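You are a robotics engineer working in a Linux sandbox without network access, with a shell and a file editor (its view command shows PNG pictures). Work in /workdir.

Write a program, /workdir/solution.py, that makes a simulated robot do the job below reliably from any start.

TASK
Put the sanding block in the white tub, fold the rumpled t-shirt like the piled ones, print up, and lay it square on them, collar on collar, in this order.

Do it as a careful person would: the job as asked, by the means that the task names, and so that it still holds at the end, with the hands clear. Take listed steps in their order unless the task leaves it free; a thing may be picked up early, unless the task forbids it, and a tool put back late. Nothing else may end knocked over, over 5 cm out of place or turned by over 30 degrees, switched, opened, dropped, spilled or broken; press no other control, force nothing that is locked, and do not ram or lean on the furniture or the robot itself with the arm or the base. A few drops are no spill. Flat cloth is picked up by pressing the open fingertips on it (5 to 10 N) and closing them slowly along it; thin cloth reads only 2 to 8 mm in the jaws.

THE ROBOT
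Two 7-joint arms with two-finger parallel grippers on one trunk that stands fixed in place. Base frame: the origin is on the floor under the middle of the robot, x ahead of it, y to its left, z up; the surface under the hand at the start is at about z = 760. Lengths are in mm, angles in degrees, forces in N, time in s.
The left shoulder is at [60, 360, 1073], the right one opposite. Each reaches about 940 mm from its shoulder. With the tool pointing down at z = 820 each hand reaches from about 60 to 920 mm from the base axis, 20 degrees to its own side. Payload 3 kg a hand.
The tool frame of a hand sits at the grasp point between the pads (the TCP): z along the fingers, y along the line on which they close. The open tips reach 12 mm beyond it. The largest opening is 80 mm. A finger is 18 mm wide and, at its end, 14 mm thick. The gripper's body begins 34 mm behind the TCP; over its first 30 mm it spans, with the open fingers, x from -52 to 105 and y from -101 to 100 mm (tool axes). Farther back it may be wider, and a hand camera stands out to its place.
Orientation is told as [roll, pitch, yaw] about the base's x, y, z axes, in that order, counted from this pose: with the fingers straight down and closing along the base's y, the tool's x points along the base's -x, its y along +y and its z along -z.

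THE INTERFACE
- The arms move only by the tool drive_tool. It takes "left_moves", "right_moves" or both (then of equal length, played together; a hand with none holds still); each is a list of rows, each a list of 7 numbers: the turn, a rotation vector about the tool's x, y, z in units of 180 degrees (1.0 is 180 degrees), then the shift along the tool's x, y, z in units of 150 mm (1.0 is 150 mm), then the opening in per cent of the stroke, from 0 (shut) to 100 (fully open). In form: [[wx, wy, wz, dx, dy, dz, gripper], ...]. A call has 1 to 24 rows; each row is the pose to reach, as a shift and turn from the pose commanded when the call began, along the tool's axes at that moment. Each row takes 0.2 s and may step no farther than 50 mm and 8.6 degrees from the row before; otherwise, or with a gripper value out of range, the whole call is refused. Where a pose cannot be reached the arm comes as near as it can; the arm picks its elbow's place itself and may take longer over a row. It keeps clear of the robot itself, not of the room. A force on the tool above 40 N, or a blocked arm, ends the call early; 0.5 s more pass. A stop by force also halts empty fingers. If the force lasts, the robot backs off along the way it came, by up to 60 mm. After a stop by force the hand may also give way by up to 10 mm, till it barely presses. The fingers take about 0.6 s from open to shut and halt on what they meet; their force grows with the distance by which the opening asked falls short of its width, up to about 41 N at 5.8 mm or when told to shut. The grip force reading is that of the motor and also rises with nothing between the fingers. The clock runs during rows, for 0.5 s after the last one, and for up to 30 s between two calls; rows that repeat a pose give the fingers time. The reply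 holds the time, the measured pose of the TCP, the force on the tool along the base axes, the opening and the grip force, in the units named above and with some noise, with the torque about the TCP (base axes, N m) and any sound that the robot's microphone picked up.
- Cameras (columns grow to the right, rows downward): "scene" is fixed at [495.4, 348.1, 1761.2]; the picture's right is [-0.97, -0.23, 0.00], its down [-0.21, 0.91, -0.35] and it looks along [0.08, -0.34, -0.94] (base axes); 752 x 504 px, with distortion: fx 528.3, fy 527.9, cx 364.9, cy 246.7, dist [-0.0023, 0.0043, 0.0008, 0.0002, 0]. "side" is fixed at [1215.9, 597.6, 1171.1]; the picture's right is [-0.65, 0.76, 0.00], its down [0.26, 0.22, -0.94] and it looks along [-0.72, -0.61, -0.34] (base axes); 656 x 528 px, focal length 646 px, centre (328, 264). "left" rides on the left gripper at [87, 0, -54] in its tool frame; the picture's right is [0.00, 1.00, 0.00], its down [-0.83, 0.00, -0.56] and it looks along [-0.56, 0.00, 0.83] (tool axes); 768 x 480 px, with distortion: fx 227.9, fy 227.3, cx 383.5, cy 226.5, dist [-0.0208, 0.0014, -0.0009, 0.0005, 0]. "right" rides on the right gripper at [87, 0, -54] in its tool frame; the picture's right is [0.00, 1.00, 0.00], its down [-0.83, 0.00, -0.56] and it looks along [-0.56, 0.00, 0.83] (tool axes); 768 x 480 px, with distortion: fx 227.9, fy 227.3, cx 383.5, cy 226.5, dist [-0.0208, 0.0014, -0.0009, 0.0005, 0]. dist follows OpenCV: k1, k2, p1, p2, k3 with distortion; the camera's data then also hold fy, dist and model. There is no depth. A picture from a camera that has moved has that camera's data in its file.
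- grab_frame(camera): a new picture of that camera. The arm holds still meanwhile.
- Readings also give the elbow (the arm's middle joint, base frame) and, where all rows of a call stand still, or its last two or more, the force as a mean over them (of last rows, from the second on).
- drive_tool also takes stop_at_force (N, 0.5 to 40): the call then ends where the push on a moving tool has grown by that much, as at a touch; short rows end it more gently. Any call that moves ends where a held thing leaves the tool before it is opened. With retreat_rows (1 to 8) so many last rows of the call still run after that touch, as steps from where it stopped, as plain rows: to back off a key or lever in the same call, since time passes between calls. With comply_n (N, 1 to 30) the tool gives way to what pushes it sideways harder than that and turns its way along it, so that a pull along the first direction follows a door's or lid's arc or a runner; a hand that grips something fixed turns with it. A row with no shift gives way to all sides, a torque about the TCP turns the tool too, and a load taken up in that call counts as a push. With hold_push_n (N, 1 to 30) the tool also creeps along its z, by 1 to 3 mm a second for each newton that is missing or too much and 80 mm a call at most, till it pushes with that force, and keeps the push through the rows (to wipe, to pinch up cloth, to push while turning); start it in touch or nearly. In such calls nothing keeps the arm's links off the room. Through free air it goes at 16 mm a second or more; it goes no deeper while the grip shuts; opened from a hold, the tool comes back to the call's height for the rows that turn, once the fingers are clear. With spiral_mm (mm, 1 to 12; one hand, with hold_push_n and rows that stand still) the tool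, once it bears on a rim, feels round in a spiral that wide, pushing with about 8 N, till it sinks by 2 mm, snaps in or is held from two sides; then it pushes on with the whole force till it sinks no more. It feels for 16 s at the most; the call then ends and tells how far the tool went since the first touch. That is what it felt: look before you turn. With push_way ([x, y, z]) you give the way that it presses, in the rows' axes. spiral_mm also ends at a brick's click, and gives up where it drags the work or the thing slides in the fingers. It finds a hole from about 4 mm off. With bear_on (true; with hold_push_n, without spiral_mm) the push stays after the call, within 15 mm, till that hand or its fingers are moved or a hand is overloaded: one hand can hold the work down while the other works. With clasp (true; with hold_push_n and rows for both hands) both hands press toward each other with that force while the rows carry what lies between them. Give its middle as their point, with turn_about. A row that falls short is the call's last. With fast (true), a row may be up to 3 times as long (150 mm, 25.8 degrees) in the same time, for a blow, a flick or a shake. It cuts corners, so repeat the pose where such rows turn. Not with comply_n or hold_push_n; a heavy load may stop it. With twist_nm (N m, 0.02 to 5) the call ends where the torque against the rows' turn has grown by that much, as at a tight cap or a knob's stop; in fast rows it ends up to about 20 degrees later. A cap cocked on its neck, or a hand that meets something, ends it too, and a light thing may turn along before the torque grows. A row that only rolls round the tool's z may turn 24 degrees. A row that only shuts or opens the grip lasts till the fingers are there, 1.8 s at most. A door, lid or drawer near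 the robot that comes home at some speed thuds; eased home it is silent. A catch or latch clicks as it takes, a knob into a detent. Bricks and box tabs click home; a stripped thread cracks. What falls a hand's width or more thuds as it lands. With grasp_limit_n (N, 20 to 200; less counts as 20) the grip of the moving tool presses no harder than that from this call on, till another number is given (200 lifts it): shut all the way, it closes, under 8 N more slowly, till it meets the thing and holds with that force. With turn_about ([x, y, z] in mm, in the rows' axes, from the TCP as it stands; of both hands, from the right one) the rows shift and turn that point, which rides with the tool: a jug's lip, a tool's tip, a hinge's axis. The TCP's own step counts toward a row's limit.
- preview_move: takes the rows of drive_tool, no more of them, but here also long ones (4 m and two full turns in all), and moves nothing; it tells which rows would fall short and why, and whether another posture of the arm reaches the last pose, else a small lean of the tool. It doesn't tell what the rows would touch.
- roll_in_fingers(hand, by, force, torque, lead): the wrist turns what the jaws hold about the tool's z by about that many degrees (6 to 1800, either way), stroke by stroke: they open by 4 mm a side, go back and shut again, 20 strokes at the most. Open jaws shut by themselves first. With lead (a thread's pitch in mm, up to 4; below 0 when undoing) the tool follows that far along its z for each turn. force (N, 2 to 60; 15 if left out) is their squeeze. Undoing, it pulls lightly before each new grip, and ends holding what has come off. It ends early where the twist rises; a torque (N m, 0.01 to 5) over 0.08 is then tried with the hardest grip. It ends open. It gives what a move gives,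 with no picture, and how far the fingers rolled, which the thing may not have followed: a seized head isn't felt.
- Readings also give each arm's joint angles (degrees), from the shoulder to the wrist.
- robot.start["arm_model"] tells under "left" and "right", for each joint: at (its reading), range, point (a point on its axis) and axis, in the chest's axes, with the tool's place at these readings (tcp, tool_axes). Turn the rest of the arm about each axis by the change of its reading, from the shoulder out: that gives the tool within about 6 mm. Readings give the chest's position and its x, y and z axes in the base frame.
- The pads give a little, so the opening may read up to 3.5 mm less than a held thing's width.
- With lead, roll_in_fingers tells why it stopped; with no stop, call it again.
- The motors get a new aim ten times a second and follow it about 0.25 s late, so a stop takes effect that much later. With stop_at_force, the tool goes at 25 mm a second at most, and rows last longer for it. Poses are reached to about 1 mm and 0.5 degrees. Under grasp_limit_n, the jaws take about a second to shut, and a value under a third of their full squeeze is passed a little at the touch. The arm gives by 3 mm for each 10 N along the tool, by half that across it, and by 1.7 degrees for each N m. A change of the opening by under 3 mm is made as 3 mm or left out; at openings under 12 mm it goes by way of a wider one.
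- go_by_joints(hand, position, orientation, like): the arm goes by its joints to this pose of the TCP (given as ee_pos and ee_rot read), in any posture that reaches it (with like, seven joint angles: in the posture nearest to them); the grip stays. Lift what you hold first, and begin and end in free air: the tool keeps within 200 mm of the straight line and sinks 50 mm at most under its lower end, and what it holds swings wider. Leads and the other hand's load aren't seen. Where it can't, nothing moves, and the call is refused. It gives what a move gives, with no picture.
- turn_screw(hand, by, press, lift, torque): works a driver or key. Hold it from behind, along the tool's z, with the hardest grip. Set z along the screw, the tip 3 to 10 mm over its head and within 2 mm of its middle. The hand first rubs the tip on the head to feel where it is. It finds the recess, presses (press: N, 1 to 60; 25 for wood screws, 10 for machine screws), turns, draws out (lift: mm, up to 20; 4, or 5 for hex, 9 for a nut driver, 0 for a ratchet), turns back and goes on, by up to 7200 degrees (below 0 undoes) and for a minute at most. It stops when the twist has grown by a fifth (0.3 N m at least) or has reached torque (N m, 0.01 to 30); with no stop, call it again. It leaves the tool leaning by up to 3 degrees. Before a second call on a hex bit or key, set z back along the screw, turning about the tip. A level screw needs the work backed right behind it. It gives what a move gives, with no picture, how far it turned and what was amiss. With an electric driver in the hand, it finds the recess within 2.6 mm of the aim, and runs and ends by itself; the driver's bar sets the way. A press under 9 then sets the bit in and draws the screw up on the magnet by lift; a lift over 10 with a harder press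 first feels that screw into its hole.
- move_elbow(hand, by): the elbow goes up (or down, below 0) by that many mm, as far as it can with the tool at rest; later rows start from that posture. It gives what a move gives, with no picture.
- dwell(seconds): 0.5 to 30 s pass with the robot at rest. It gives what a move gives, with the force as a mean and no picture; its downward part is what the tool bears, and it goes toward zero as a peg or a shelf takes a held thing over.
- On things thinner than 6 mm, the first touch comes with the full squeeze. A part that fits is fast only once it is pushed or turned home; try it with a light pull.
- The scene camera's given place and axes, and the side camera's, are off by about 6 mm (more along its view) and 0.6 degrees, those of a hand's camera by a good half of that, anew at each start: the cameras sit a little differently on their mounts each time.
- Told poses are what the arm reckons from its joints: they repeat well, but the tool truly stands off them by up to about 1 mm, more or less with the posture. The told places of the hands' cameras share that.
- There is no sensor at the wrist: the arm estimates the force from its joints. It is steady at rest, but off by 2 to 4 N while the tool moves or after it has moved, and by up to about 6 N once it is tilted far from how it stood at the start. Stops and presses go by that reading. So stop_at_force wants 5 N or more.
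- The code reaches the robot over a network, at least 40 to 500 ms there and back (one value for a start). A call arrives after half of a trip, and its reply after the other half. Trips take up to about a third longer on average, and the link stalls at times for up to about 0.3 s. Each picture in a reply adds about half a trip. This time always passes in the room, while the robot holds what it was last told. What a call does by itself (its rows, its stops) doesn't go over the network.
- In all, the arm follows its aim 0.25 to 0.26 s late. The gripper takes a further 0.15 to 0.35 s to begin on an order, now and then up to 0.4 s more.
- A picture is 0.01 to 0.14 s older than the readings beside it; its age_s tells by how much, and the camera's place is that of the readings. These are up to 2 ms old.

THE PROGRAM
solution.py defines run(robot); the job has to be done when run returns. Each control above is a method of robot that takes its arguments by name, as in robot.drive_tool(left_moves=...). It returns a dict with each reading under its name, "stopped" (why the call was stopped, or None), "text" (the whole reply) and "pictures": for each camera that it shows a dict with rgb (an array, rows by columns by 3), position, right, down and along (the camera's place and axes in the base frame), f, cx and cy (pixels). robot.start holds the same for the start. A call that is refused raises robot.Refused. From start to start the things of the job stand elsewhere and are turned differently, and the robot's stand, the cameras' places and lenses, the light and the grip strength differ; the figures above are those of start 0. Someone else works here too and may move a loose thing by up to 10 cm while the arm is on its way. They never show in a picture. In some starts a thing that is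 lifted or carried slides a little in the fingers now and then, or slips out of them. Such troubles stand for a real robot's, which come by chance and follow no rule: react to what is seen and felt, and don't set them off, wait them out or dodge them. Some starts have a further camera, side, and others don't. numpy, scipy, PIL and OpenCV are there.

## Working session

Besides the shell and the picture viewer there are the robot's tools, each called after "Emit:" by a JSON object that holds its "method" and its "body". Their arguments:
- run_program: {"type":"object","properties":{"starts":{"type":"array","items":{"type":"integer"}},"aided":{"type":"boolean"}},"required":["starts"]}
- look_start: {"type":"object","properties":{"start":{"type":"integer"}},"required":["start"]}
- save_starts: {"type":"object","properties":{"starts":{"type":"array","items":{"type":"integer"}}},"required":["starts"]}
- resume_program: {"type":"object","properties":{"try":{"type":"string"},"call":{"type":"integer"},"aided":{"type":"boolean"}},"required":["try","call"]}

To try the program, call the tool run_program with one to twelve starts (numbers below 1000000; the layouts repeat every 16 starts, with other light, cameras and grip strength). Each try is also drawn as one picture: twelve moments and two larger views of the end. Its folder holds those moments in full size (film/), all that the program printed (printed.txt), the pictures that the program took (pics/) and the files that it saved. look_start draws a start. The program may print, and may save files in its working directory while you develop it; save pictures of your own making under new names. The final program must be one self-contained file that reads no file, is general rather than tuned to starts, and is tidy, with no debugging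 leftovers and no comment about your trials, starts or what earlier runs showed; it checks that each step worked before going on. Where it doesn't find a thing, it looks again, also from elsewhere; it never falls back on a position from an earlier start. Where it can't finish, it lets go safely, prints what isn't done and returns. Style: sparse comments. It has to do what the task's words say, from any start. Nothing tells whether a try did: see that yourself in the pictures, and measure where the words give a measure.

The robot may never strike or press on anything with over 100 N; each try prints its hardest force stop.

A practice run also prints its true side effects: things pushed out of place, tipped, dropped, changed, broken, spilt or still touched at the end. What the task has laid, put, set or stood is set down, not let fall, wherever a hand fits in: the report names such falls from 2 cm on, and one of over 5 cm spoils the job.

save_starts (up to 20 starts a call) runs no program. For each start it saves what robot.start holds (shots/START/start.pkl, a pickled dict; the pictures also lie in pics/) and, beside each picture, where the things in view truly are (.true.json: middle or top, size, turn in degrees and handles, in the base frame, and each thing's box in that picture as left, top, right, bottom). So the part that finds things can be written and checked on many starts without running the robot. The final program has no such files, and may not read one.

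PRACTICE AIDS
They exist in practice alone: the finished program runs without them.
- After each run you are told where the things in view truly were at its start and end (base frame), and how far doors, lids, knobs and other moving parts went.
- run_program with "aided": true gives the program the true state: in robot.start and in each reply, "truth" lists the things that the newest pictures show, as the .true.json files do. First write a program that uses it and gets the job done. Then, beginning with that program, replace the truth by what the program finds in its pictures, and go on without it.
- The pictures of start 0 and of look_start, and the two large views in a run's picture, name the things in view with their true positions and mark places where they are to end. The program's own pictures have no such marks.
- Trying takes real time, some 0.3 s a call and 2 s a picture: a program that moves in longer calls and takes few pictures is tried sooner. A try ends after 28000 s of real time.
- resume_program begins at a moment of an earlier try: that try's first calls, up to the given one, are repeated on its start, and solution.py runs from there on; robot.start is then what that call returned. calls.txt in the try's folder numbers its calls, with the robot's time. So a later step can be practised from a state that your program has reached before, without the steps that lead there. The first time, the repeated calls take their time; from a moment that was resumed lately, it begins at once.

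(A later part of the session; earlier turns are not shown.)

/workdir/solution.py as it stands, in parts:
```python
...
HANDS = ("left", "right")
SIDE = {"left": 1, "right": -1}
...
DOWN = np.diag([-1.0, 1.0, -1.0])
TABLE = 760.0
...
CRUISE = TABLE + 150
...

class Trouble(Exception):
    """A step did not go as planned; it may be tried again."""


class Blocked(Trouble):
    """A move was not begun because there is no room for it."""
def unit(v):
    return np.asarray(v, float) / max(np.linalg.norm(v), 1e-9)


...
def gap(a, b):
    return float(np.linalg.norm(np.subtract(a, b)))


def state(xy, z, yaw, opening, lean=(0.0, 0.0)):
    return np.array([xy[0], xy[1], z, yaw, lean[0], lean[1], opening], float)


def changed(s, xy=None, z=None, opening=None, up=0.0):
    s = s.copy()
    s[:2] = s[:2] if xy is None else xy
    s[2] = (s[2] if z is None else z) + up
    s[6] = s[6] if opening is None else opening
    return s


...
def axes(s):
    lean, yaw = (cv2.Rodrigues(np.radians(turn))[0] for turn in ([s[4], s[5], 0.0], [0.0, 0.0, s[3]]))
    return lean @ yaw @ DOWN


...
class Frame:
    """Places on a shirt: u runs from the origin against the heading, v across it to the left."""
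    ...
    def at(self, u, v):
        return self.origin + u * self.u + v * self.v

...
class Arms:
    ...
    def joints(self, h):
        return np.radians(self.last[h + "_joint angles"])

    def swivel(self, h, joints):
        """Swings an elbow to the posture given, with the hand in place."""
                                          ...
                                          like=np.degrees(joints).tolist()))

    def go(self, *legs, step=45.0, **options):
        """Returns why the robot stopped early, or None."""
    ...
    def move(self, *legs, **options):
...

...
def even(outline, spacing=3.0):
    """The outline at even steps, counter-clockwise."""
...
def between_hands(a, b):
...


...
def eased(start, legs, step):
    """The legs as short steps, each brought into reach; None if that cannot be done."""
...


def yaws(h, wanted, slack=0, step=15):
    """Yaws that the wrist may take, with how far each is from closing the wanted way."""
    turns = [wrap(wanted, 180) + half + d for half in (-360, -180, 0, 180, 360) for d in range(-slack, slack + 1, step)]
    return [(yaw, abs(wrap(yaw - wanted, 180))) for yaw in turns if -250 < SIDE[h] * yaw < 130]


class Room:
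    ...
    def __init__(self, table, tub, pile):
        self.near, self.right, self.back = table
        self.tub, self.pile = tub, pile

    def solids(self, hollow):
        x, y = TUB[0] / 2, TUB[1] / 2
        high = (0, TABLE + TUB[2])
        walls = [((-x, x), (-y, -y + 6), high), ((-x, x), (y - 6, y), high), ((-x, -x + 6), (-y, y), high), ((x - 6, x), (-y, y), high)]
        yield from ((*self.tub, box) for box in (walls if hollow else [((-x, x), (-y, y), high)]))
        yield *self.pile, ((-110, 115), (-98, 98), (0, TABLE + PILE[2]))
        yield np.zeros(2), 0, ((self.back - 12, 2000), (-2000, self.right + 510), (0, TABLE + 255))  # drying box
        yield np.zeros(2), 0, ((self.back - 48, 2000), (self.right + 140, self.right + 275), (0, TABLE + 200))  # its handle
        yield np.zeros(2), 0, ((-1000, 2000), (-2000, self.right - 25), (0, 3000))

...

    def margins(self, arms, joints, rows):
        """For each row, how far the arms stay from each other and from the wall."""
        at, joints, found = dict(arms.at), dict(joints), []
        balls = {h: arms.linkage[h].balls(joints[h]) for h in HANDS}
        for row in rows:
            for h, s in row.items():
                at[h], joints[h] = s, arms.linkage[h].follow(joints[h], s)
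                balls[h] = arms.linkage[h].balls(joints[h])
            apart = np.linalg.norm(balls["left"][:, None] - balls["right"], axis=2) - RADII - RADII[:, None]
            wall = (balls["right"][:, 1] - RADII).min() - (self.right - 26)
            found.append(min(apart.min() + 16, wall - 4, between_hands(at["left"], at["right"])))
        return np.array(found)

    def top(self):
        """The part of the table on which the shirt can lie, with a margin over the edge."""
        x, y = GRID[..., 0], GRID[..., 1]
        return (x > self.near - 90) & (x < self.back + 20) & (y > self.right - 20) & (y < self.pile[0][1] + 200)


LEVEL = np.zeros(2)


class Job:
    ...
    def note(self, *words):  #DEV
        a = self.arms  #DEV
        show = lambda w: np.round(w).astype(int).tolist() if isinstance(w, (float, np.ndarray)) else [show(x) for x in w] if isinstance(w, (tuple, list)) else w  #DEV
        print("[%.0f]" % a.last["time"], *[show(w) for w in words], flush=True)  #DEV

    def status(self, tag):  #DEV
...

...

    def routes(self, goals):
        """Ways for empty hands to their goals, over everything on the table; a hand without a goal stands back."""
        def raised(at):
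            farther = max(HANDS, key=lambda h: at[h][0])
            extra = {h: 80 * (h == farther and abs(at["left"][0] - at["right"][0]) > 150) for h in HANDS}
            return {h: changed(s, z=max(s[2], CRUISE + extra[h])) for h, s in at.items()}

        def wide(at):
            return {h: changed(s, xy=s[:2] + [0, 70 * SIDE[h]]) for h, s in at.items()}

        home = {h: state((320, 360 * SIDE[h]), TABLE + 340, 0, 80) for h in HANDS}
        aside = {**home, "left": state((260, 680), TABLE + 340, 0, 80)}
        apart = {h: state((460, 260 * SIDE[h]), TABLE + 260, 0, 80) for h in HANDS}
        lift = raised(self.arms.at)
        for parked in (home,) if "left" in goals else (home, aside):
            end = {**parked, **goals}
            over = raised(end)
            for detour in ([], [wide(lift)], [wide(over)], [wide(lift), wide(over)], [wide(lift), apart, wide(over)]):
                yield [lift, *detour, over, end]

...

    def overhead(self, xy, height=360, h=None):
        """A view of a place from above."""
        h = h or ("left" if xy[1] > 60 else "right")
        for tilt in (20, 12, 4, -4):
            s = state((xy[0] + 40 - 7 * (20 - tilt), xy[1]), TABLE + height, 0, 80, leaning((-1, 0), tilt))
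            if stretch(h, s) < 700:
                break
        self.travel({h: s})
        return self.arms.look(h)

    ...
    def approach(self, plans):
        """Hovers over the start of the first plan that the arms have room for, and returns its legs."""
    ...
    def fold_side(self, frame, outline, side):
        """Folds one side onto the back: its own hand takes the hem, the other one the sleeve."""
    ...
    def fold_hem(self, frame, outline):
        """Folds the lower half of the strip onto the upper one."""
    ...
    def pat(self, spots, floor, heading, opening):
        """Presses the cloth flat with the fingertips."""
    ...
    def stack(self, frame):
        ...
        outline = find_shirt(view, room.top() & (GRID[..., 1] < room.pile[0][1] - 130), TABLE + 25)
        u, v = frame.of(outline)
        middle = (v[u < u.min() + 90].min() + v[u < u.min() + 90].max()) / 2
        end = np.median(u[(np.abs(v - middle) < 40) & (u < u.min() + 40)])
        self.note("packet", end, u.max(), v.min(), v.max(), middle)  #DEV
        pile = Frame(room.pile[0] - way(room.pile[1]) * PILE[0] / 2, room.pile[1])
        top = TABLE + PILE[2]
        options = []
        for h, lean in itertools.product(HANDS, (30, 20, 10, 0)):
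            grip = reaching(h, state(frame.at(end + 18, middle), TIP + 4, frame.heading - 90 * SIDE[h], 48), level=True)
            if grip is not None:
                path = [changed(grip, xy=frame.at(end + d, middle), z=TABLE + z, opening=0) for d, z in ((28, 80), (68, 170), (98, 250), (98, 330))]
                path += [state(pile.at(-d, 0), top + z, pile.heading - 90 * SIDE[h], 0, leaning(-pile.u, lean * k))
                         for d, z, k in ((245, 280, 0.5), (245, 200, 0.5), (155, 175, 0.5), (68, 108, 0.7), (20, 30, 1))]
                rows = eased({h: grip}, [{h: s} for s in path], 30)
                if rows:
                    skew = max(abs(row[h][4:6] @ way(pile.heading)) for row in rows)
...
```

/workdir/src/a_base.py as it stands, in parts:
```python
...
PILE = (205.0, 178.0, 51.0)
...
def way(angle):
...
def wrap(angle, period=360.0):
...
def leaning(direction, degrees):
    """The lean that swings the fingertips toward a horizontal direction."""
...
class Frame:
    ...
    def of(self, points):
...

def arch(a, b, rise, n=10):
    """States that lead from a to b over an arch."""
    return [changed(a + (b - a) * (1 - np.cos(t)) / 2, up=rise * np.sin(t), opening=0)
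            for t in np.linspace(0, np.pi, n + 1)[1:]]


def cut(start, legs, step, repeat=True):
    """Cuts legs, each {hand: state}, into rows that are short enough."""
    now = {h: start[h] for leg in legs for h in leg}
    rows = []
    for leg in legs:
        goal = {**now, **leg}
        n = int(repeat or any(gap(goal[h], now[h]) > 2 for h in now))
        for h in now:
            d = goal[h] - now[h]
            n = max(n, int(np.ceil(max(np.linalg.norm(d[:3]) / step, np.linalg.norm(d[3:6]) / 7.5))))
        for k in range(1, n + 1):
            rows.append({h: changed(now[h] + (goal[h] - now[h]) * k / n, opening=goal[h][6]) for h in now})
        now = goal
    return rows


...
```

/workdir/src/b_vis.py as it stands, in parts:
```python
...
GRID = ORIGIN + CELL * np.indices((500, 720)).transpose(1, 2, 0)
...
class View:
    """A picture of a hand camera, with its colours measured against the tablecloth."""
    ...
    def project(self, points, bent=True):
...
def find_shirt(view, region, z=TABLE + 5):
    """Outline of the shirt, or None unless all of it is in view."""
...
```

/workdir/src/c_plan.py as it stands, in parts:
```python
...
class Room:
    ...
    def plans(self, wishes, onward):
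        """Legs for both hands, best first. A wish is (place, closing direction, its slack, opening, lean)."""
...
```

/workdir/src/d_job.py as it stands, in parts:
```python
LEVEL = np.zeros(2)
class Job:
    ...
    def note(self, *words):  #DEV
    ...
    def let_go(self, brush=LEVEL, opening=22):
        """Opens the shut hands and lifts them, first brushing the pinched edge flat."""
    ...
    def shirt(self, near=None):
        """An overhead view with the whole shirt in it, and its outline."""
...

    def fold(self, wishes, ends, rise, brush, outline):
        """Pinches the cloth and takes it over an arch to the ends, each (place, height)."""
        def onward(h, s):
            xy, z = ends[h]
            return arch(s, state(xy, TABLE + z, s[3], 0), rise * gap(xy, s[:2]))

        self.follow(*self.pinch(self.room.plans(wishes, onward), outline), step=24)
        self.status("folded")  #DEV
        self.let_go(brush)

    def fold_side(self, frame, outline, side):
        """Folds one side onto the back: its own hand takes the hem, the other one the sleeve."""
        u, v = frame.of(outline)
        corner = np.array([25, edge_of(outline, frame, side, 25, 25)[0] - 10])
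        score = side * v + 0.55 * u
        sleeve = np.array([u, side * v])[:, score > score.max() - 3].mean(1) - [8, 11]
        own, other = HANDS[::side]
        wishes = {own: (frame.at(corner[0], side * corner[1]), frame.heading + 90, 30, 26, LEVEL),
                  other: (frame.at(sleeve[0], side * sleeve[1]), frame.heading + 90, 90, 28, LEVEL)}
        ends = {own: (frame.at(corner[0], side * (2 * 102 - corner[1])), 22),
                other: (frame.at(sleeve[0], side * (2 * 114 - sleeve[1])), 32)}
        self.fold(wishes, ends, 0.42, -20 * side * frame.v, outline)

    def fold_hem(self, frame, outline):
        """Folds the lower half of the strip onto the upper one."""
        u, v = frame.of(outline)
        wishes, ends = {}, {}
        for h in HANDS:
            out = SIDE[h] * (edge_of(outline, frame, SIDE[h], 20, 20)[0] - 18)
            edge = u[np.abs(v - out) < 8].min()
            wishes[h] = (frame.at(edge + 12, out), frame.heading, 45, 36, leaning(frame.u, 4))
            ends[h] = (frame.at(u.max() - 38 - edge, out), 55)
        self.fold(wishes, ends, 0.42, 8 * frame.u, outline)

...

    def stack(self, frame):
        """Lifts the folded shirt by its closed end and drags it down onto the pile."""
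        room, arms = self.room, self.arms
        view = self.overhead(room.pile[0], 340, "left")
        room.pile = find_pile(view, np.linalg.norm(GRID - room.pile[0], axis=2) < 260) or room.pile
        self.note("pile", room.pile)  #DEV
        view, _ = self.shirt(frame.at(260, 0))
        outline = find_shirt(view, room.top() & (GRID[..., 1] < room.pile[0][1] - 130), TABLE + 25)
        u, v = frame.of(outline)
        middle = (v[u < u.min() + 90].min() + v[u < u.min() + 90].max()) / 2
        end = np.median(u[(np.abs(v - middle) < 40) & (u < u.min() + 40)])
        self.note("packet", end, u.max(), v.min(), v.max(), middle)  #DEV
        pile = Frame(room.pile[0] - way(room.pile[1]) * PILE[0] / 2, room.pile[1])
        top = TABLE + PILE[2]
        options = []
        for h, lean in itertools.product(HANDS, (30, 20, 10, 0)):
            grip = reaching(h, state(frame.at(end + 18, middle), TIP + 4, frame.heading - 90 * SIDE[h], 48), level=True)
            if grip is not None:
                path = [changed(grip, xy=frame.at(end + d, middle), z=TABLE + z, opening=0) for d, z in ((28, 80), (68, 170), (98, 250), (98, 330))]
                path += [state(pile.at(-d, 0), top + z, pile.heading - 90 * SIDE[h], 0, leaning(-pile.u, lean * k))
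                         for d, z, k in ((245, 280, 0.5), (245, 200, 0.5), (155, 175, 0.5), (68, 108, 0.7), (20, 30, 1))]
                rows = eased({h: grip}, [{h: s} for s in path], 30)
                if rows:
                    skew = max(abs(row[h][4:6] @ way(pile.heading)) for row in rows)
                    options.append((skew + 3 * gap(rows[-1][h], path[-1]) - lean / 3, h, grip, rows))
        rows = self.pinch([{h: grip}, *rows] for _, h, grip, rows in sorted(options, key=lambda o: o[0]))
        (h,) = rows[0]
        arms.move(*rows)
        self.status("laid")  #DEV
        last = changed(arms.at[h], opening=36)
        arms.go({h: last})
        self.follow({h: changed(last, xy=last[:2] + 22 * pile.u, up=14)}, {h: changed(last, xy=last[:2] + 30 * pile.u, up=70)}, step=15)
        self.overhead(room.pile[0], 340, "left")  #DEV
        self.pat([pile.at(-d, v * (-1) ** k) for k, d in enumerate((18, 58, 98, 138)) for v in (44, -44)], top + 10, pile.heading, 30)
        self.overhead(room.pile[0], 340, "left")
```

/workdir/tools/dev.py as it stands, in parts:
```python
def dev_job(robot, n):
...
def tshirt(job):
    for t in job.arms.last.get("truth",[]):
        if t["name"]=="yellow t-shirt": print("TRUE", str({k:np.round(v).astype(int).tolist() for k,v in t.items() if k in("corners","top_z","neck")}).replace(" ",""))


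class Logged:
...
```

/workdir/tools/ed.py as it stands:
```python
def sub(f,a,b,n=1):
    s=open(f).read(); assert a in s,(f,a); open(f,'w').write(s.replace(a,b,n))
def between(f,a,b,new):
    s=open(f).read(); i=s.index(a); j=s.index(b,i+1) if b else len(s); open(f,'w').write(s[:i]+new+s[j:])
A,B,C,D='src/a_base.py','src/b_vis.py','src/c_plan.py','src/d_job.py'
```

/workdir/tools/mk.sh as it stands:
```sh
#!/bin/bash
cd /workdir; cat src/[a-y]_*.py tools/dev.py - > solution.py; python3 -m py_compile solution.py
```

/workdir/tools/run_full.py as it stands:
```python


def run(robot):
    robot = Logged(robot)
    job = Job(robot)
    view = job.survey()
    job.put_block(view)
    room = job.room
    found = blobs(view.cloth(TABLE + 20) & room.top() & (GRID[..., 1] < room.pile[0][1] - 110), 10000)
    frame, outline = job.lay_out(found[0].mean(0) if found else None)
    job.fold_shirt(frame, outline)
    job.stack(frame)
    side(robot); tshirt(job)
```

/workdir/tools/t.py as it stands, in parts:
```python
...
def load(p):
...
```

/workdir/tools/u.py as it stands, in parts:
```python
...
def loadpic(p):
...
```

View /workdir/view/a.png

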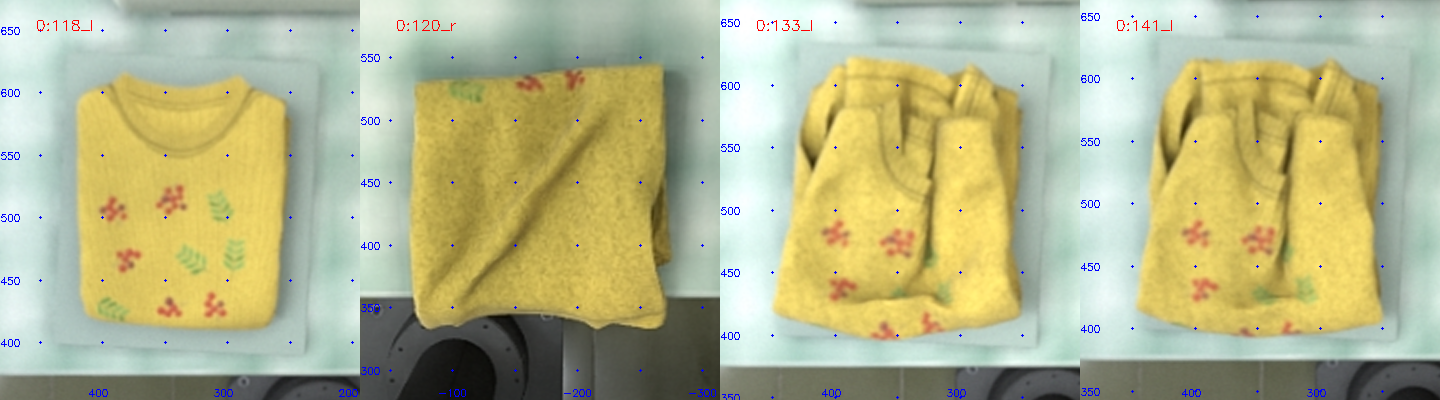

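```bash
cd /workdir; cat > src/c_arm.py <<'EOF'


# The arms' joints, followed the way the robot moves them, to foresee where elbows and forearms go.

RADII = np.array([100] * 2 + [62] * 2 + [58] * 6 + [35] * 4 + [52] * 2 + [50] * 4 + [33] * 3)


class Linkage:
    def __init__(self, start, h):
        model, chest = start["arm_model"][h], np.array(start["chest position"])
        self.home = np.radians(model["at"])
        self.limits = np.radians(model["range"]).T
        self.axis = np.array([unit(a) for a in model["axis"]])
        self.point, self.tcp = np.array(model["point"]) + chest, np.array(model["tcp"]) + chest
        self.tool = Rotation.from_matrix(np.transpose(model["tool_axes"])).as_matrix()

    def pose(self, q):
        """The TCP, the tool's axes, and each joint's axis and a point on it."""
        turn, shift, axis, point = np.eye(3), np.zeros(3), [], []
        for a, p, angle in zip(self.axis, self.point, q - self.home):
            axis.append(turn @ a)
            point.append(turn @ p + shift)
            turn = turn @ cv2.Rodrigues(a * angle)[0]
            shift = point[-1] - turn @ p
        return turn @ self.tcp + shift, turn @ self.tool, np.array(axis), np.array(point)

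    def follow(self, q, s, free=1.0):
        """The joints after a short step to a state."""
        goal = axes(s)
        for _ in range(2):
            tcp, tool, axis, point = self.pose(q)
            jacobian = np.vstack([np.cross(axis, tcp - point).T / 1000, axis.T]) * free
            error = np.r_[(s[:3] - tcp) / 1000, cv2.Rodrigues(goal @ tool.T)[0][:, 0]]
            q = q + jacobian.T @ np.linalg.solve(jacobian @ jacobian.T + 1e-5 * np.eye(6), error)
        return q

    def posture(self, s, roll):
        """The joints for a state, with the elbow up and the upper arm rolled by that much."""
        q, first = self.home.copy(), state(self.tcp, self.tcp[2], 0, 0)
        for k in np.r_[np.linspace(0.1, 1, 10), 1]:
            q[2] = self.home[2] + k * (np.radians(roll) - self.home[2])
            q = self.follow(q, first + k * (s - first), np.arange(7) != 2)
        return q

    def balls(self, q):
        """Centres of the balls, of the RADII, that cover the arm and its hand."""
        tcp, tool, axis, point = self.pose(q)
        shoulder, upper, elbow, wrist = point[[0, 2, 3, 4]]
        fore = axis[4] * np.sign(axis[4] @ (wrist - elbow))
        return np.array([shoulder, shoulder - [0, 0, 130]]
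                        + [shoulder + (upper - shoulder) * t for t in (0.4, 0.7)]
                        + [elbow + axis[3] * d for d in (-58, 0, 58)]
                        + [wrist - fore * d for d in (320, 260, 210)]
                        + [wrist - fore * d + axis[5] * 80 for d in (200, 150, 100, 50)]
                        + [wrist + axis[5] * d for d in (0, 75)]
                        + [tcp - tool[:, 2] * d for d in (130, 180, 230, 260)]
                        + [tcp + tool @ p for p in ((0, 69, -80), (0, -69, -80), (75, 0, -72))])

    def course(self, states, wall, present=None):
        """The posture in which to begin these states (None for the present one), and the balls along them."""
        options = []
        for roll in [None] * (present is not None) + [0, 10, -10, 22, -22, 40, -40]:
            track = [present if roll is None else self.posture(states[0], roll)]
            for before, s in zip(states, states[1:]):
                track.append(self.follow(track[-1], s) if gap(before, s) else track[-1])
            balls = np.array([self.balls(q) for q in track])
            beyond = np.degrees(np.maximum(self.limits[0] - track, track - self.limits[1])).max()
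            faults = (np.degrees(np.abs(track)[:, 2].max()) - 28, 3 * (beyond + 4), 3 * (wall + 24 - (balls[..., 1] - RADII).min()))
            cost = np.maximum(faults, 0).sum() + 8 * (roll is not None)
            options.append((cost, None if roll is None else track[0], balls))
            if cost <= 8:
                break
        return min(options, key=lambda o: o[0])[1:]
EOF
python3 - <<'EOF'
exec(open('tools/ed.py').read())
between(C,'    def margins(self','    def top(self','''    def margin(self, arms, start, legs):
        """How far the arms can stay from each other and from the wall along the legs."""
        rows = eased(start, legs, 45)
        if rows is None:
            return -np.inf
        rows = [start] + [{**start, **row} for row in rows]
        hands = min(between_hands(row["left"], row["right"]) for row in rows)
        if hands < 0:
            return hands
        left, right = (arms.linkage[h].course([row[h] for row in rows], self.wall)[1] for h in HANDS)
        apart = np.linalg.norm(left[:, :, None] - right[:, None], axis=3) - RADII - RADII[:, None]
        return min(hands, apart.min() + 16, (right[..., 1] - RADII).min() - self.wall - 4)

''')
sub(C,'''        self.tub, self.pile = tub, pile
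''','''        self.wall = self.right - 26
        self.tub, self.pile = tub, pile
''')
sub(C,'(-2000, self.right - 25)','(-2000, self.wall)')
sub(C,'''def yaws(h,''','''def aloft(at):
    """Legs that take the hands up over everything on the table, and apart if they are close."""
    farther = max(HANDS, key=lambda h: at[h][0]) if abs(at["left"][0] - at["right"][0]) > 150 else None
    high = {h: changed(s, z=max(s[2], CRUISE + 80 * (h == farther))) for h, s in at.items()}
    spread = unit(at["left"][:2] - at["right"][:2]) * max(0, 70 - between_hands(*high.values())) * 0.6
    return [high, {h: changed(s, xy=s[:2] + SIDE[h] * spread) for h, s in high.items()}]


def yaws(h,''')
between(D,'    def routes(self','    def overhead(self','''    def settle(self, legs):
        """Sets the elbows so that the arms get through these legs upright and clear of the wall."""
        arms = self.arms
        rows = [dict(arms.at)] + [{**arms.at, **row} for row in eased(arms.at, legs, 45) or []]
        for h in HANDS:
            posture, _ = arms.linkage[h].course([row[h] for row in rows], self.room.wall, arms.joints(h))
            if posture is not None:
                log("{%s %.0f>%.0f}" % (h[0], np.degrees(arms.joints(h)[2]), np.degrees(posture[2])), end=" ")  #DEV
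                arms.swivel(h, posture)

    def travel(self, goals, onward=()):
        """Takes empty hands to their goals, ready for the onward legs; a hand without a goal stands back."""
        arms, room = self.arms, self.room
        leave, options = aloft(arms.at), []
        apart = {h: state((460, 260 * SIDE[h]), TABLE + 280, 0, 80) for h in HANDS}
        for ends in itertools.product(*([goals[h]] if h in goals else [state(p, p[2], 0, 80) for p in PARKING[h]] for h in HANDS)):
            end = dict(zip(HANDS, ends))
            over, high = aloft(end)[::-1]
            there = room.margin(arms, over, [high, end, *onward])
            for middle in ([over], [apart, over]) if there > 0 else ():
                margin = min(there, room.margin(arms, leave[-1], middle))
                options.append((margin - 2 * len(options), margin, middle, [high, end]))
                if margin >= min(there, 20):
                    break
            if options and options[-1][1] >= 20:
                break
        _, margin, middle, descent = max(options, key=lambda o: o[0], default=(0, -1, None, None))
        if margin < 20: log("{m%.0f}" % margin, end=" ")  #DEV
        if margin < 0:
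            raise Blocked("the arms have no room for that move")
        self.follow(*leave)
        self.settle(middle)
        self.follow(*middle)
        self.settle([*descent, *onward])
        self.follow(*descent)

''')
sub(D,'LEVEL = np.zeros(2)\n','''LEVEL = np.zeros(2)
PARKING = {"left": ((380, 360, 1130), (300, 640, 1130)), "right": ((380, -360, 1130), (560, -390, 1130), (420, -370, 1350))}
''')
import re
for f in (A,B,C,D):
    s=open(f).read()
    s='\n'.join(l.replace('print(','log(') if l.endswith('#DEV') else l for l in s.split('\n'))
    s=s.replace(', flush=True)  #DEV',')  #DEV')
    open(f,'w').write(s)
sub(A,'''class Trouble(''','''def log(*words, **options):  #DEV
    with open("dev.txt", "a") as f: print(*words, file=f, **options)  #DEV


class Trouble(''')
sub(A,'''log("SHORT", [s.round().tolist() for s in part[-1].values()], reply["text"][:600])''','''log("SHORT", [s.round().tolist() for s in part[-1].values()], [l for l in reply["text"].split("\\n") if "reach" in l])''')
sub('tools/dev.py','print("TRUE"','log("TRUE"')
sub(D,'for h, lean in itertools.product(HANDS, (30, 20, 10, 0)):','for h, lean in itertools.product(HANDS, (30, 20, 10, 0, -10)):')
EOF
cat >> tools/dev.py <<'EOF'


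def guarded(body):
    def run(robot):
        try:
            body(Logged(robot))
        except Exception as e:
            import traceback
            log(traceback.format_exc()); print("FAILED", repr(e)[:150])
    return run
EOF
cat > tools/fake.py <<'EOF'
# kinematic stand-in for the robot, for planner checks
exec(open('/workdir/solution.py').read())
import pickle,time
np.set_printoptions(suppress=True,linewidth=200)
log=print
class Fake:
    Refused=ValueError
    def __init__(s,n):
        s.start=pickle.load(open(f'/workdir/shots/{n}/start.pkl','rb')); s.K={h:Linkage(s.start,h) for h in HANDS}; s.q={h:s.K[h].home.copy() for h in HANDS}; s.t=0; s.w={h:80. for h in HANDS}; s.roll=0
    def reply(s):
        r={'stopped':None,'text':'','time':s.t}
        for h in HANDS:
            p,T,_,_=s.K[h].pose(s.q[h]); r[h+'_ee_pos']=p.tolist(); r[h+'_ee_rot']=Rotation.from_matrix(T@DOWN).as_euler('xyz',degrees=True).tolist(); r[h+'_width']=max(s.w[h],3.); r[h+'_joint angles']=np.degrees(s.q[h]).tolist()
        return r
    def drive_tool(s,**kw):
        for h in HANDS:
            if h+'_moves' in kw:
                p,T,_,_=s.K[h].pose(s.q[h])
                for m in kw[h+'_moves']:
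                    G=T@Rotation.from_rotvec(np.array(m[:3])*np.pi).as_matrix(); g=p+T@np.array(m[3:6])*150
                    for _ in range(3):
                        tcp,tool,axis,point=s.K[h].pose(s.q[h]); J=np.vstack([np.cross(axis,tcp-point).T/1000,axis.T]); e=np.r_[(g-tcp)/1000,cv2.Rodrigues(G@tool.T)[0][:,0]]
                        s.q[h]=s.q[h]+J.T@np.linalg.solve(J@J.T+1e-5*np.eye(6),e)
                    s.w[h]=m[6]*.8; s.roll=max(s.roll,abs(np.degrees(s.q[h][2])))
                n=len(kw[h+'_moves'])
        s.t+=.2*n+.7
        return s.reply()
    def go_by_joints(s,hand,position,orientation,like):
        q=np.radians(like); a=s.K[hand].pose(s.q[hand]); m=s.K[hand].pose((q+s.q[hand])/2); b=s.K[hand].pose(q)
        if gap(a[0],b[0])>3 or gap(a[0],m[0])>25: print('[reset err %.0f swing %.0f]'%(gap(a[0],b[0]),gap(a[0],m[0])),end=' ')
        s.q[hand]=q; s.t+=1.5
        return s.reply()
def blind(job):
    def pinch(plans,outline=None):
        goals,*legs=job.approach(plans); job.arms.move({h:changed(s,opening=0) for h,s in goals.items()}); job.status('pinch'); return legs
    job.pinch=pinch
    return job
def strip(f,e=(92,92),a=0,b=430):
    return np.array([f.at(u,v) for u in range(a,b+1,2) for v in (e[0],-e[1])]+[f.at(u,v) for v in range(-e[1],e[0]) for u in (a,b)])
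def tee(f):
    P=[(0,152),(250,152),(260,165),(300,215),(370,225),(405,150),(430,55),(430,-55),(405,-150),(370,-225),(300,-215),(260,-165),(250,-152),(0,-152)]
    return even(np.array([f.at(*p) for p in P]),2)
HEMS={0:(770,-152),13:(805,-100),9:(730,-207),2:(622,-105),5:(630,-200),1:(730,-115),15:(618,-108)}
EOF
cat > /tmp/a.py <<'EOF'
exec(open('/workdir/tools/fake.py').read())
for n in (0,13,9,2,5):
    t=time.time(); r=Fake(n); job=blind(dev_job(r,n)); f=Frame(np.array(HEMS[n],float),1)
    job.arms.look=lambda h:None
    print('=====',n)
    try:
        for sd in (-1,1):
            job.overhead(f.at(215,0)); job.fold_side(f,tee(f),sd)
        job.overhead(f.at(215,0)); job.pat([f.at(u, 0) for u in (360, 325, 290, 255)], TABLE + 8, 1, 72); job.fold_hem(f,strip(f)); job.overhead(job.room.pile[0],340,'left')
    except Trouble as e: print('TROUBLE',e)
    print('roll',round(r.roll),'cpu',round(time.time()-t))
EOF
tools/mk.sh < tools/run_full.py; python3 /tmp/a.py | grep -v "^\[[0-9]*\] folded" | cut -c1-200
```

```text
===== 0
{l -2>-10} [11] pinch l[413,-371,772,-14,-3,-12] w3.0 r[747,-294,772,1,0,0] w3.0
[30] pinch l[743,-10,772,1,0,0] w3.0 r[405,54,772,1,0,0] w3.0
{l 5>-10} [54] patted None l[515,-156,816,1,0,0] w72.0
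{m18} {l 29>0} [64] pinch l[757,-78,772,-59,-14,-4] w3.0 r[759,-226,772,91,0,4] w3.0
roll 35 cpu 2
===== 13
{m-1} {m-1} {m-1} {m-1} {m-1} {m-1} {m-1} {m-1} TROUBLE the hands cannot get there
roll 8 cpu 1
===== 9
[13] pinch l[373,-426,772,-209,-13,-23] w3.0 r[707,-349,772,1,0,0] w3.0
{l 36>0} [37] pinch l[703,-65,772,1,0,0] w3.0 r[365,-1,772,1,0,0] w3.0
[60] patted None l[475,-211,816,1,0,0] w72.0
[68] pinch l[717,-133,772,-59,-12,-3] w3.0 r[719,-281,772,106,-12,1] w3.0
{l 38>0} roll 38 cpu 2
===== 2
{m17} {l -2>-22} [11] pinch l[265,-324,772,1,0,0] w3.0 r[599,-247,772,1,0,0] w3.0
[30] pinch l[595,37,772,31,6,-10] w3.0 r[257,101,772,1,0,0] w3.0
[52] patted None l[367,-109,816,1,0,0] w72.0
{m13} {l 32>0} [61] pinch l[609,-31,772,-89,0,4] w3.0 r[611,-179,772,91,0,4] w3.0
{r -3>22} roll 33 cpu 2
===== 5
{m15} {l -7>-22} [12] pinch l[273,-419,772,-14,-3,-12] w3.0 r[607,-342,772,1,0,0] w3.0
{r 31>22} [33] pinch l[603,-58,772,-29,6,10] w3.0 r[265,6,772,31,0,0] w3.0
[55] patted None l[375,-204,816,1,0,0] w72.0
{m-1} {m-1} {m-1} {m-1} {m-1} {m-1} {m-1} {m-1} TROUBLE the hands cannot get there
roll 31 cpu 3
```

```bash
cd /workdir; python3 - <<'EOF'
exec(open('tools/ed.py').read())
sub(C,'apart.min() + 16','apart.min() + 20')
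sub(C,'''        return min(hands, apart''','''        if apart.min() < -12: log("(pair %s/%d)" % (np.array(np.unravel_index(apart.argmin(), apart.shape)).tolist(), len(rows)), end="")  #DEV
        return min(hands, apart''')
EOF
sed -i 's/for n in (0,13,9,2,5)/for n in (13,5)/' /tmp/a.py; tools/mk.sh < tools/run_full.py; python3 /tmp/a.py | grep -v "^\[[0-9]*\] folded" | cut -c1-300
```

```text
===== 13
(pair [10, 19, 8]/17){m-1} (pair [10, 19, 8]/17){m-1} (pair [10, 19, 8]/17){m-1} (pair [10, 19, 8]/17){m-1} (pair [10, 19, 8]/17){m-1} (pair [10, 19, 8]/17){m-1} (pair [10, 19, 8]/17){m-1} (pair [10, 19, 8]/17){m-1} TROUBLE the hands cannot get there
roll 8 cpu 0
===== 5
{m19} {l -7>-22} [12] pinch l[273,-419,772,-14,-3,-12] w3.0 r[607,-342,772,1,0,0] w3.0
{r 31>22} [33] pinch l[603,-58,772,-29,6,10] w3.0 r[265,6,772,31,0,0] w3.0
[55] patted None l[375,-204,816,1,0,0] w72.0
(pair [22, 18, 15]/26){m-1} (pair [22, 18, 15]/26){m-1} (pair [21, 18, 15]/26){m-1} (pair [22, 18, 15]/26){m-1} (pair [22, 18, 15]/26){m-1} (pair [22, 18, 15]/26){m3} {l 35>0} [65] pinch l[617,-126,772,-74,-12,1] w3.0 r[619,-274,772,91,12,4] w3.0
roll 35 cpu 3
```

```bash
cd /workdir; python3 - <<'EOF'
exec(open('tools/ed.py').read())
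between(A,'def arch(','def cut(','''def arch(a, b, rise, sway=(0.0, 0.0)):
    """States that lead from a to b over an arch, with an extra lean at its top."""
    top = state((0, 0), rise, 0, 0, sway)
    return [changed(a + (b - a) * (1 - np.cos(t)) / 2 + top * np.sin(t), opening=0) for t in np.linspace(0, np.pi, 11)[1:]]


''')
between(D,'    def fold(self','    def fold_side','''    def fold(self, wishes, ends, brush, outline):
        """Pinches the cloth and takes it over an arch to the ends, each (place, height, lean, sway)."""
        def onward(h, s):
            xy, z, lean, sway = ends[h]
            return arch(s, state(xy, TABLE + z, s[3], 0, lean), 0.42 * gap(xy, s[:2]), sway)

        self.follow(*self.pinch(self.room.plans(wishes, onward), outline), step=24)
        self.status("folded")  #DEV
        self.let_go(brush)

''')
sub(D,'''corner[1])), 22),''','''corner[1])), 22, LEVEL, LEVEL),''')
sub(D,'''sleeve[1])), 32)}''','''sleeve[1])), 32, LEVEL, leaning(side * frame.v, 18))}''')
sub(D,'ends, 0.42, -20','ends, -20')
sub(D,'ends, 0.42, 8','ends, 8')
sub(D,'edge, out), 55)','edge, out), 55, leaning(-frame.v, 15 * (h == "left")), LEVEL)')
between(D,'    def stack(self',None,'''    def stack(self, frame):
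        """Lifts the folded shirt by its closed end and drags it down onto the pile."""
        room, arms = self.room, self.arms
        view = self.overhead(room.pile[0], 340, "left")
        room.pile = find_pile(view, np.linalg.norm(GRID - room.pile[0], axis=2) < 260) or room.pile
        self.note("pile", room.pile)  #DEV
        view, _ = self.shirt(frame.at(260, 0))
        outline = find_shirt(view, room.top() & (GRID[..., 1] < room.pile[0][1] - 130), TABLE + 20)
        u, v = frame.of(outline)
        sides = v[u < u.min() + 70].max(), v[u < u.min() + 70].min()
        middle, half = np.mean(sides), (sides[0] - sides[1]) / 2 - 22
        ends = {h: u[np.abs(v - middle - SIDE[h] * half) < 8].min() for h in HANDS}
        self.note("packet", ends["left"], ends["right"], u.max(), sides)  #DEV
        pile = Frame(room.pile[0] - way(room.pile[1]) * PILE[0] / 2, room.pile[1])

        def onward(h, s):
            turn = s[3] + wrap(pile.heading - frame.heading)
            path = [state(s[:2] + d * frame.u, TABLE + z, s[3], 0) for d, z in ((10, 80), (50, 170), (80, 250), (80, 320))]
            return path + [state(pile.at(-d, SIDE[h] * half), TABLE + PILE[2] + z, turn, 0, leaning(-pile.u, lean))
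                           for d, z, lean in ((225, 270, 0), (225, 195, 0), (150, 170, 5), (68, 108, 10), (20, 32, 15))]

        wishes = {h: (frame.at(ends[h] + 12, middle + SIDE[h] * half), frame.heading, 30, 48, leaning(frame.u, 5)) for h in HANDS}
        legs = self.pinch(room.plans(wishes, onward))
        self.follow(*legs[:4], step=30)
        side(arms.robot)  #DEV
        self.follow(*legs[4:6], step=30)
        side(arms.robot)  #DEV
        self.follow(*legs[6:], step=30)
        self.status("laid")  #DEV
        self.let_go(18 * pile.u, 32)
        self.overhead(room.pile[0], 340, "left")  #DEV
        self.pat([pile.at(-d, v * (-1) ** k) for k, d in enumerate((18, 58, 98, 138)) for v in (44, -44)], TABLE + PILE[2] + 10, pile.heading, 30)
        self.overhead(room.pile[0], 340, "left")
''')
EOF
cat > /tmp/a.py <<'EOF'
exec(open('/workdir/tools/fake.py').read())
side=lambda r:None
for n in (0,13,9,2,5,15):
    t=time.time(); r=Fake(n); job=blind(dev_job(r,n)); f=Frame(np.array(HEMS[n],float),1)
    job.arms.look=lambda h:None
    find_pile=lambda *a:None; find_shirt=lambda *a:strip(f,a=232,b=432); job.shirt=lambda xy:(job.overhead(xy),None)
    print('=====',n)
    try:
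        job.fold_side(f,tee(f),-1); job.fold_hem(f,strip(f)); job.stack(f)
    except Trouble as e: print('TROUBLE',e)
    print('roll',round(r.roll),'cpu',round(time.time()-t))
EOF
tools/mk.sh < tools/run_full.py; python3 /tmp/a.py | grep -v "^\[[0-9]*\] \(folded\|packet\|pile\)" | cut -c1-200;  awk '$2>196 && $2<212' runs/033_start0/calls.txt
```

```text
===== 0
[6] pinch l[413,-371,772,-14,-3,-12] w3.0 r[747,-294,772,1,0,0] w3.0
{l 34>0} [22] pinch l[757,-78,772,-59,-14,-4] w3.0 r[759,-226,772,91,0,4] w3.0
{r 25>0} [42] packet 232 232 432 [92, -92]
(pair [35, 14, 18]/36){m-1} (pair [35, 14, 18]/36){m-1} {l 8>22} [49] pinch l[525,-86,772,-89,-12,5] w3.0 r[527,-226,772,91,0,5] w3.0
[61] laid l[426,410,840,-92,0,-15] w3.0 r[423,267,843,88,-1,-15] w3.0
{l 117>-22} [reset err 0 swing 158] [85] patted None l[545,377,869,-2,0,0] w30.0
roll 120 cpu 3
===== 13
[6] pinch l[448,-319,772,1,0,0] w3.0 r[782,-242,772,1,0,0] w3.0
{l 33>0} [22] pinch l[792,-26,772,-44,-11,-8] w3.0 r[794,-174,772,91,0,4] w3.0
{r 21>0} [42] packet 232 232 432 [92, -92]
TROUBLE the hands cannot get there
roll 34 cpu 1
===== 9
{l 27>0} [11] pinch l[373,-426,772,-209,-13,-23] w3.0 r[707,-349,772,1,0,0] w3.0
[33] pinch l[717,-133,772,-59,-12,-3] w3.0 r[719,-281,772,106,-12,1] w3.0
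{r 25>0} [59] pinch l[485,-141,772,-89,0,5] w3.0 r[487,-281,772,91,0,5] w3.0
[69] laid l[377,288,843,-88,1,-5] w3.0 r[382,148,843,92,1,-15] w3.0
[91] patted None l[496,266,869,2,0,0] w30.0
roll 33 cpu 2
===== 2
[6] pinch l[265,-324,772,1,0,0] w3.0 r[599,-247,772,1,0,0] w3.0
{l 42>10} [25] pinch l[609,-31,772,-89,0,4] w3.0 r[611,-179,772,91,0,4] w3.0
{r -5>22} [42] pile [[358, 387], 1]
{r 19>0} [46] packet 232 232 432 [92, -92]
{l -1>22} {r 8>22} [55] pinch l[377,-39,772,-89,0,5] w3.0 r[379,-179,772,91,0,5] w3.0
[67] laid l[274,456,843,-89,0,23] w3.0 r[277,316,843,91,0,-15] w3.0
{m15} [90] patted None l[393,432,869,1,0,0] w30.0
roll 49 cpu 3
===== 5
{m19} [7] pinch l[273,-419,772,-14,-3,-12] w3.0 r[607,-342,772,1,0,0] w3.0
{m13} {l 28>0} [22] pinch l[617,-126,772,-89,-12,4] w3.0 r[619,-274,772,-44,0,4] w3.0
{r -30>-10} [47] pinch l[385,-134,772,-89,0,5] w3.0 r[387,-274,772,91,0,5] w3.0
[58] laid l[272,289,843,-87,1,25] w3.0 r[279,149,843,93,1,-15] w3.0
{l -2>22} [83] patted None r[391,269,869,3,0,0] w30.0
roll 30 cpu 3
===== 15
{m17} {l 4>-10} [8] pinch l[261,-327,772,1,0,0] w3.0 r[595,-250,772,1,0,0] w3.0
[26] pinch l[605,-34,772,-89,0,4] w3.0 r[607,-182,772,91,0,4] w3.0
{r -0>22} [42] pile [[353, 359], -1]
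{r 19>0} [47] packet 232 232 432 [92, -92]
{r 8>22} [54] pinch l[373,-42,772,-89,0,5] w3.0 r[375,-182,772,91,0,5] w3.0
[65] laid l[272,430,843,-91,0,25] w3.0 r[269,290,843,89,0,-15] w3.0
(pair [2, 0, 15]/15){m-1} TROUBLE the arms have no room for that move
roll 50 cpu 2
87 197.3 s drive_tool
88 203.0 s drive_tool
89 204.5 s drive_tool
90 208.5 s drive_tool
91 208.7 s grab_frame
92 211.1 s drive_tool
93 211.3 s grab_frame
```

```bash
cd /workdir; sed -i 's/((225, 270, 0), (225, 195, 0), (150, 170, 5), (68, 108, 10), (20, 32, 15))/((225, 270, 0), (225, 195, 0), (150, 170, 0), (68, 108, 0), (20, 32, 0))/' src/d_job.py; cat > tools/run_stack.py <<'EOF'


@guarded
def run(robot):
    job = dev_job(robot, 0)
    job.stack(Frame(np.array([768, -153.]), 2))
    side(robot); tshirt(job)
EOF
tools/mk.sh < tools/run_stack.py; cat > tools/sides.py <<'EOF'
# usage: sides.py RUN start x y z : appends crops of the side pictures under view/a.png
exec(open('/workdir/tools/u.py').read())
d='/workdir/runs/%03d_start%s'%(int(sys.argv[1]),sys.argv[2]); p=np.array([[float(v) for v in sys.argv[3:6]]]); sd=[]
for f in sorted(glob.glob(d+'/pics/*side.png'))[-4:]:
    if os.path.basename(f).startswith('000'): continue
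    pic=loadpic(f); v=View.__new__(View); v.picture=pic; v.eye=pic['position']; uv=v.project(p)[0].astype(int)
    im=cv2.copyMakeBorder(cv2.imread(f),300,300,300,300,0)[uv[1]+300-170:uv[1]+300+70,uv[0]+300-120:uv[0]+300+120]
    sd.append(cv2.resize(im,None,fx=1.5,fy=1.5,interpolation=cv2.INTER_CUBIC))
a=cv2.imread('/workdir/view/a.png'); b=np.hstack(sd); W=max(a.shape[1],b.shape[1])
cv2.imwrite('/workdir/view/a.png',np.vstack([np.pad(r,((0,0),(0,W-r.shape[1]),(0,0))) for r in (a,b)]))
EOF
```

```text
(no output)
```

Emit:
{"method": "resume_program", "body": {"try": "runs/033_start0", "call": 89, "aided": true}}

```text
start 0: the program ran to its end; ended at 281 s after 40 calls; force stops 0; side effects: none; picture: runs/034_start0/film.png
truly, at the start (base frame, mm): sanding block middle [602.0, -239.0, 774.0], turned -116.0 degrees; shirt tub top [816.0, 253.0, 764.0], turned -90.0 degrees; yellow t-shirt middle [502.0, 30.0, 792.0], its own corners (two of the hem, then the upper outer ends) [[423.0, 34.0, 761.0], [496.0, 34.0, 761.0], [540.0, -74.0, 761.0], [456.0, 112.0, 761.0]], the middle of its top edge [583.0, -2.0, 765.0], 20% lying open; folded yellow t-shirt middle [519.0, 337.0, 800.0], turned -92.0 degrees; folded yellow t-shirt middle [518.0, 326.0, 779.0], turned -94.0 degrees; shirt pile board middle [518.0, 332.0, 764.0], turned -93.0 degrees; drying box door middle [901.0, -226.0, 887.0], turned to 0.0 degrees (shut 0.0, open 110.0); drying box plug middle [820.0, -598.0, 920.0], turned 180.0 degrees; drying box knob middle [894.0, -404.0, 840.0], turned to -35.0 degrees (shut -35.0, open 35.0); white tub middle [816.0, 253.0, 800.0], turned -90.0 degrees; paint cup middle [820.0, 450.0, 790.0], turned -90.0 degrees; drying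 box cord middle [871.0, -540.0, 791.0]
truly, at the end (base frame, mm): sanding block middle [843.0, 255.0, 778.0], turned -180.0 degrees; shirt tub top [816.0, 253.0, 764.0], turned -90.0 degrees; yellow t-shirt middle [474.0, 343.0, 818.0], its own corners (two of the hem, then the upper outer ends) [[591.0, 437.0, 771.0], [588.0, 249.0, 837.0], [473.0, 257.0, 824.0], [444.0, 348.0, 823.0]], the middle of its top edge [576.0, 354.0, 817.0], 32% lying open; folded yellow t-shirt middle [519.0, 337.0, 800.0], turned -92.0 degrees; folded yellow t-shirt middle [518.0, 326.0, 779.0], turned -94.0 degrees; shirt pile board middle [518.0, 332.0, 764.0], turned -93.0 degrees; white tub middle [816.0, 253.0, 800.0], turned -90.0 degrees; paint cup middle [820.0, 450.0, 790.0], turned -90.0 degrees
truly, parts that move: drying box door turns from 0 (shut) to 110 (open) degrees: 0 at the start, 0 to 0 on the way, 0 at the end; drying box knob turns from -35 (shut) to 35 (open) degrees: -35 at the start, -35 to -35 on the way, -35 at the end; press screw turns from 0 (shut) to 1620 (open) degrees: 0 at the start, 0 to 0 on the way, 0 at the end; kitchen scale tare button slides from 0 (shut) to 2 (open) mm: -0 at the start, -0 to -0 on the way, -0 at the end; press ram slides from 0 (shut) to 36 (open) mm: 0 at the start, 0 to 0 on the way, 0 at the end; press plate slides from 0 (shut) to 14 (open) mm: -0 at the start, -0 to -0 on the way, -0 at the end; drying box fan turns from 0 (shut) to 360 (open) degrees: 0 at the start, 0 to 0 on the way, 0 at the end
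```

```bash
cd /workdir; cat runs/034_start0/dev.txt; python3 tools/ov.py 34 0 4; python3 tools/sides.py 34 0 560 335 830
```

```text
{l 67>0} [213] pile [[512, 336], 0]
[217] packet 236 229 437 [93, -106]
{l -7>10} {r 30>0} l off 0.00 r off 0.00 [232] pinched l[518,-91,780,-88,0,5] w7.1 r[530,-245,780,92,0,5] w6.2
[248] laid l[429,413,845,-90,0,0] w6.8 r[430,260,844,90,0,0] w6.2
{l -66>0} [276] patted None l[547,380,869,0,0,0] w30.1
TRUE {'corners':[[597,443,778],[384,434,823],[391,245,826],[584,229,811]],'top_z':839,'neck':[576,354,817]}
```

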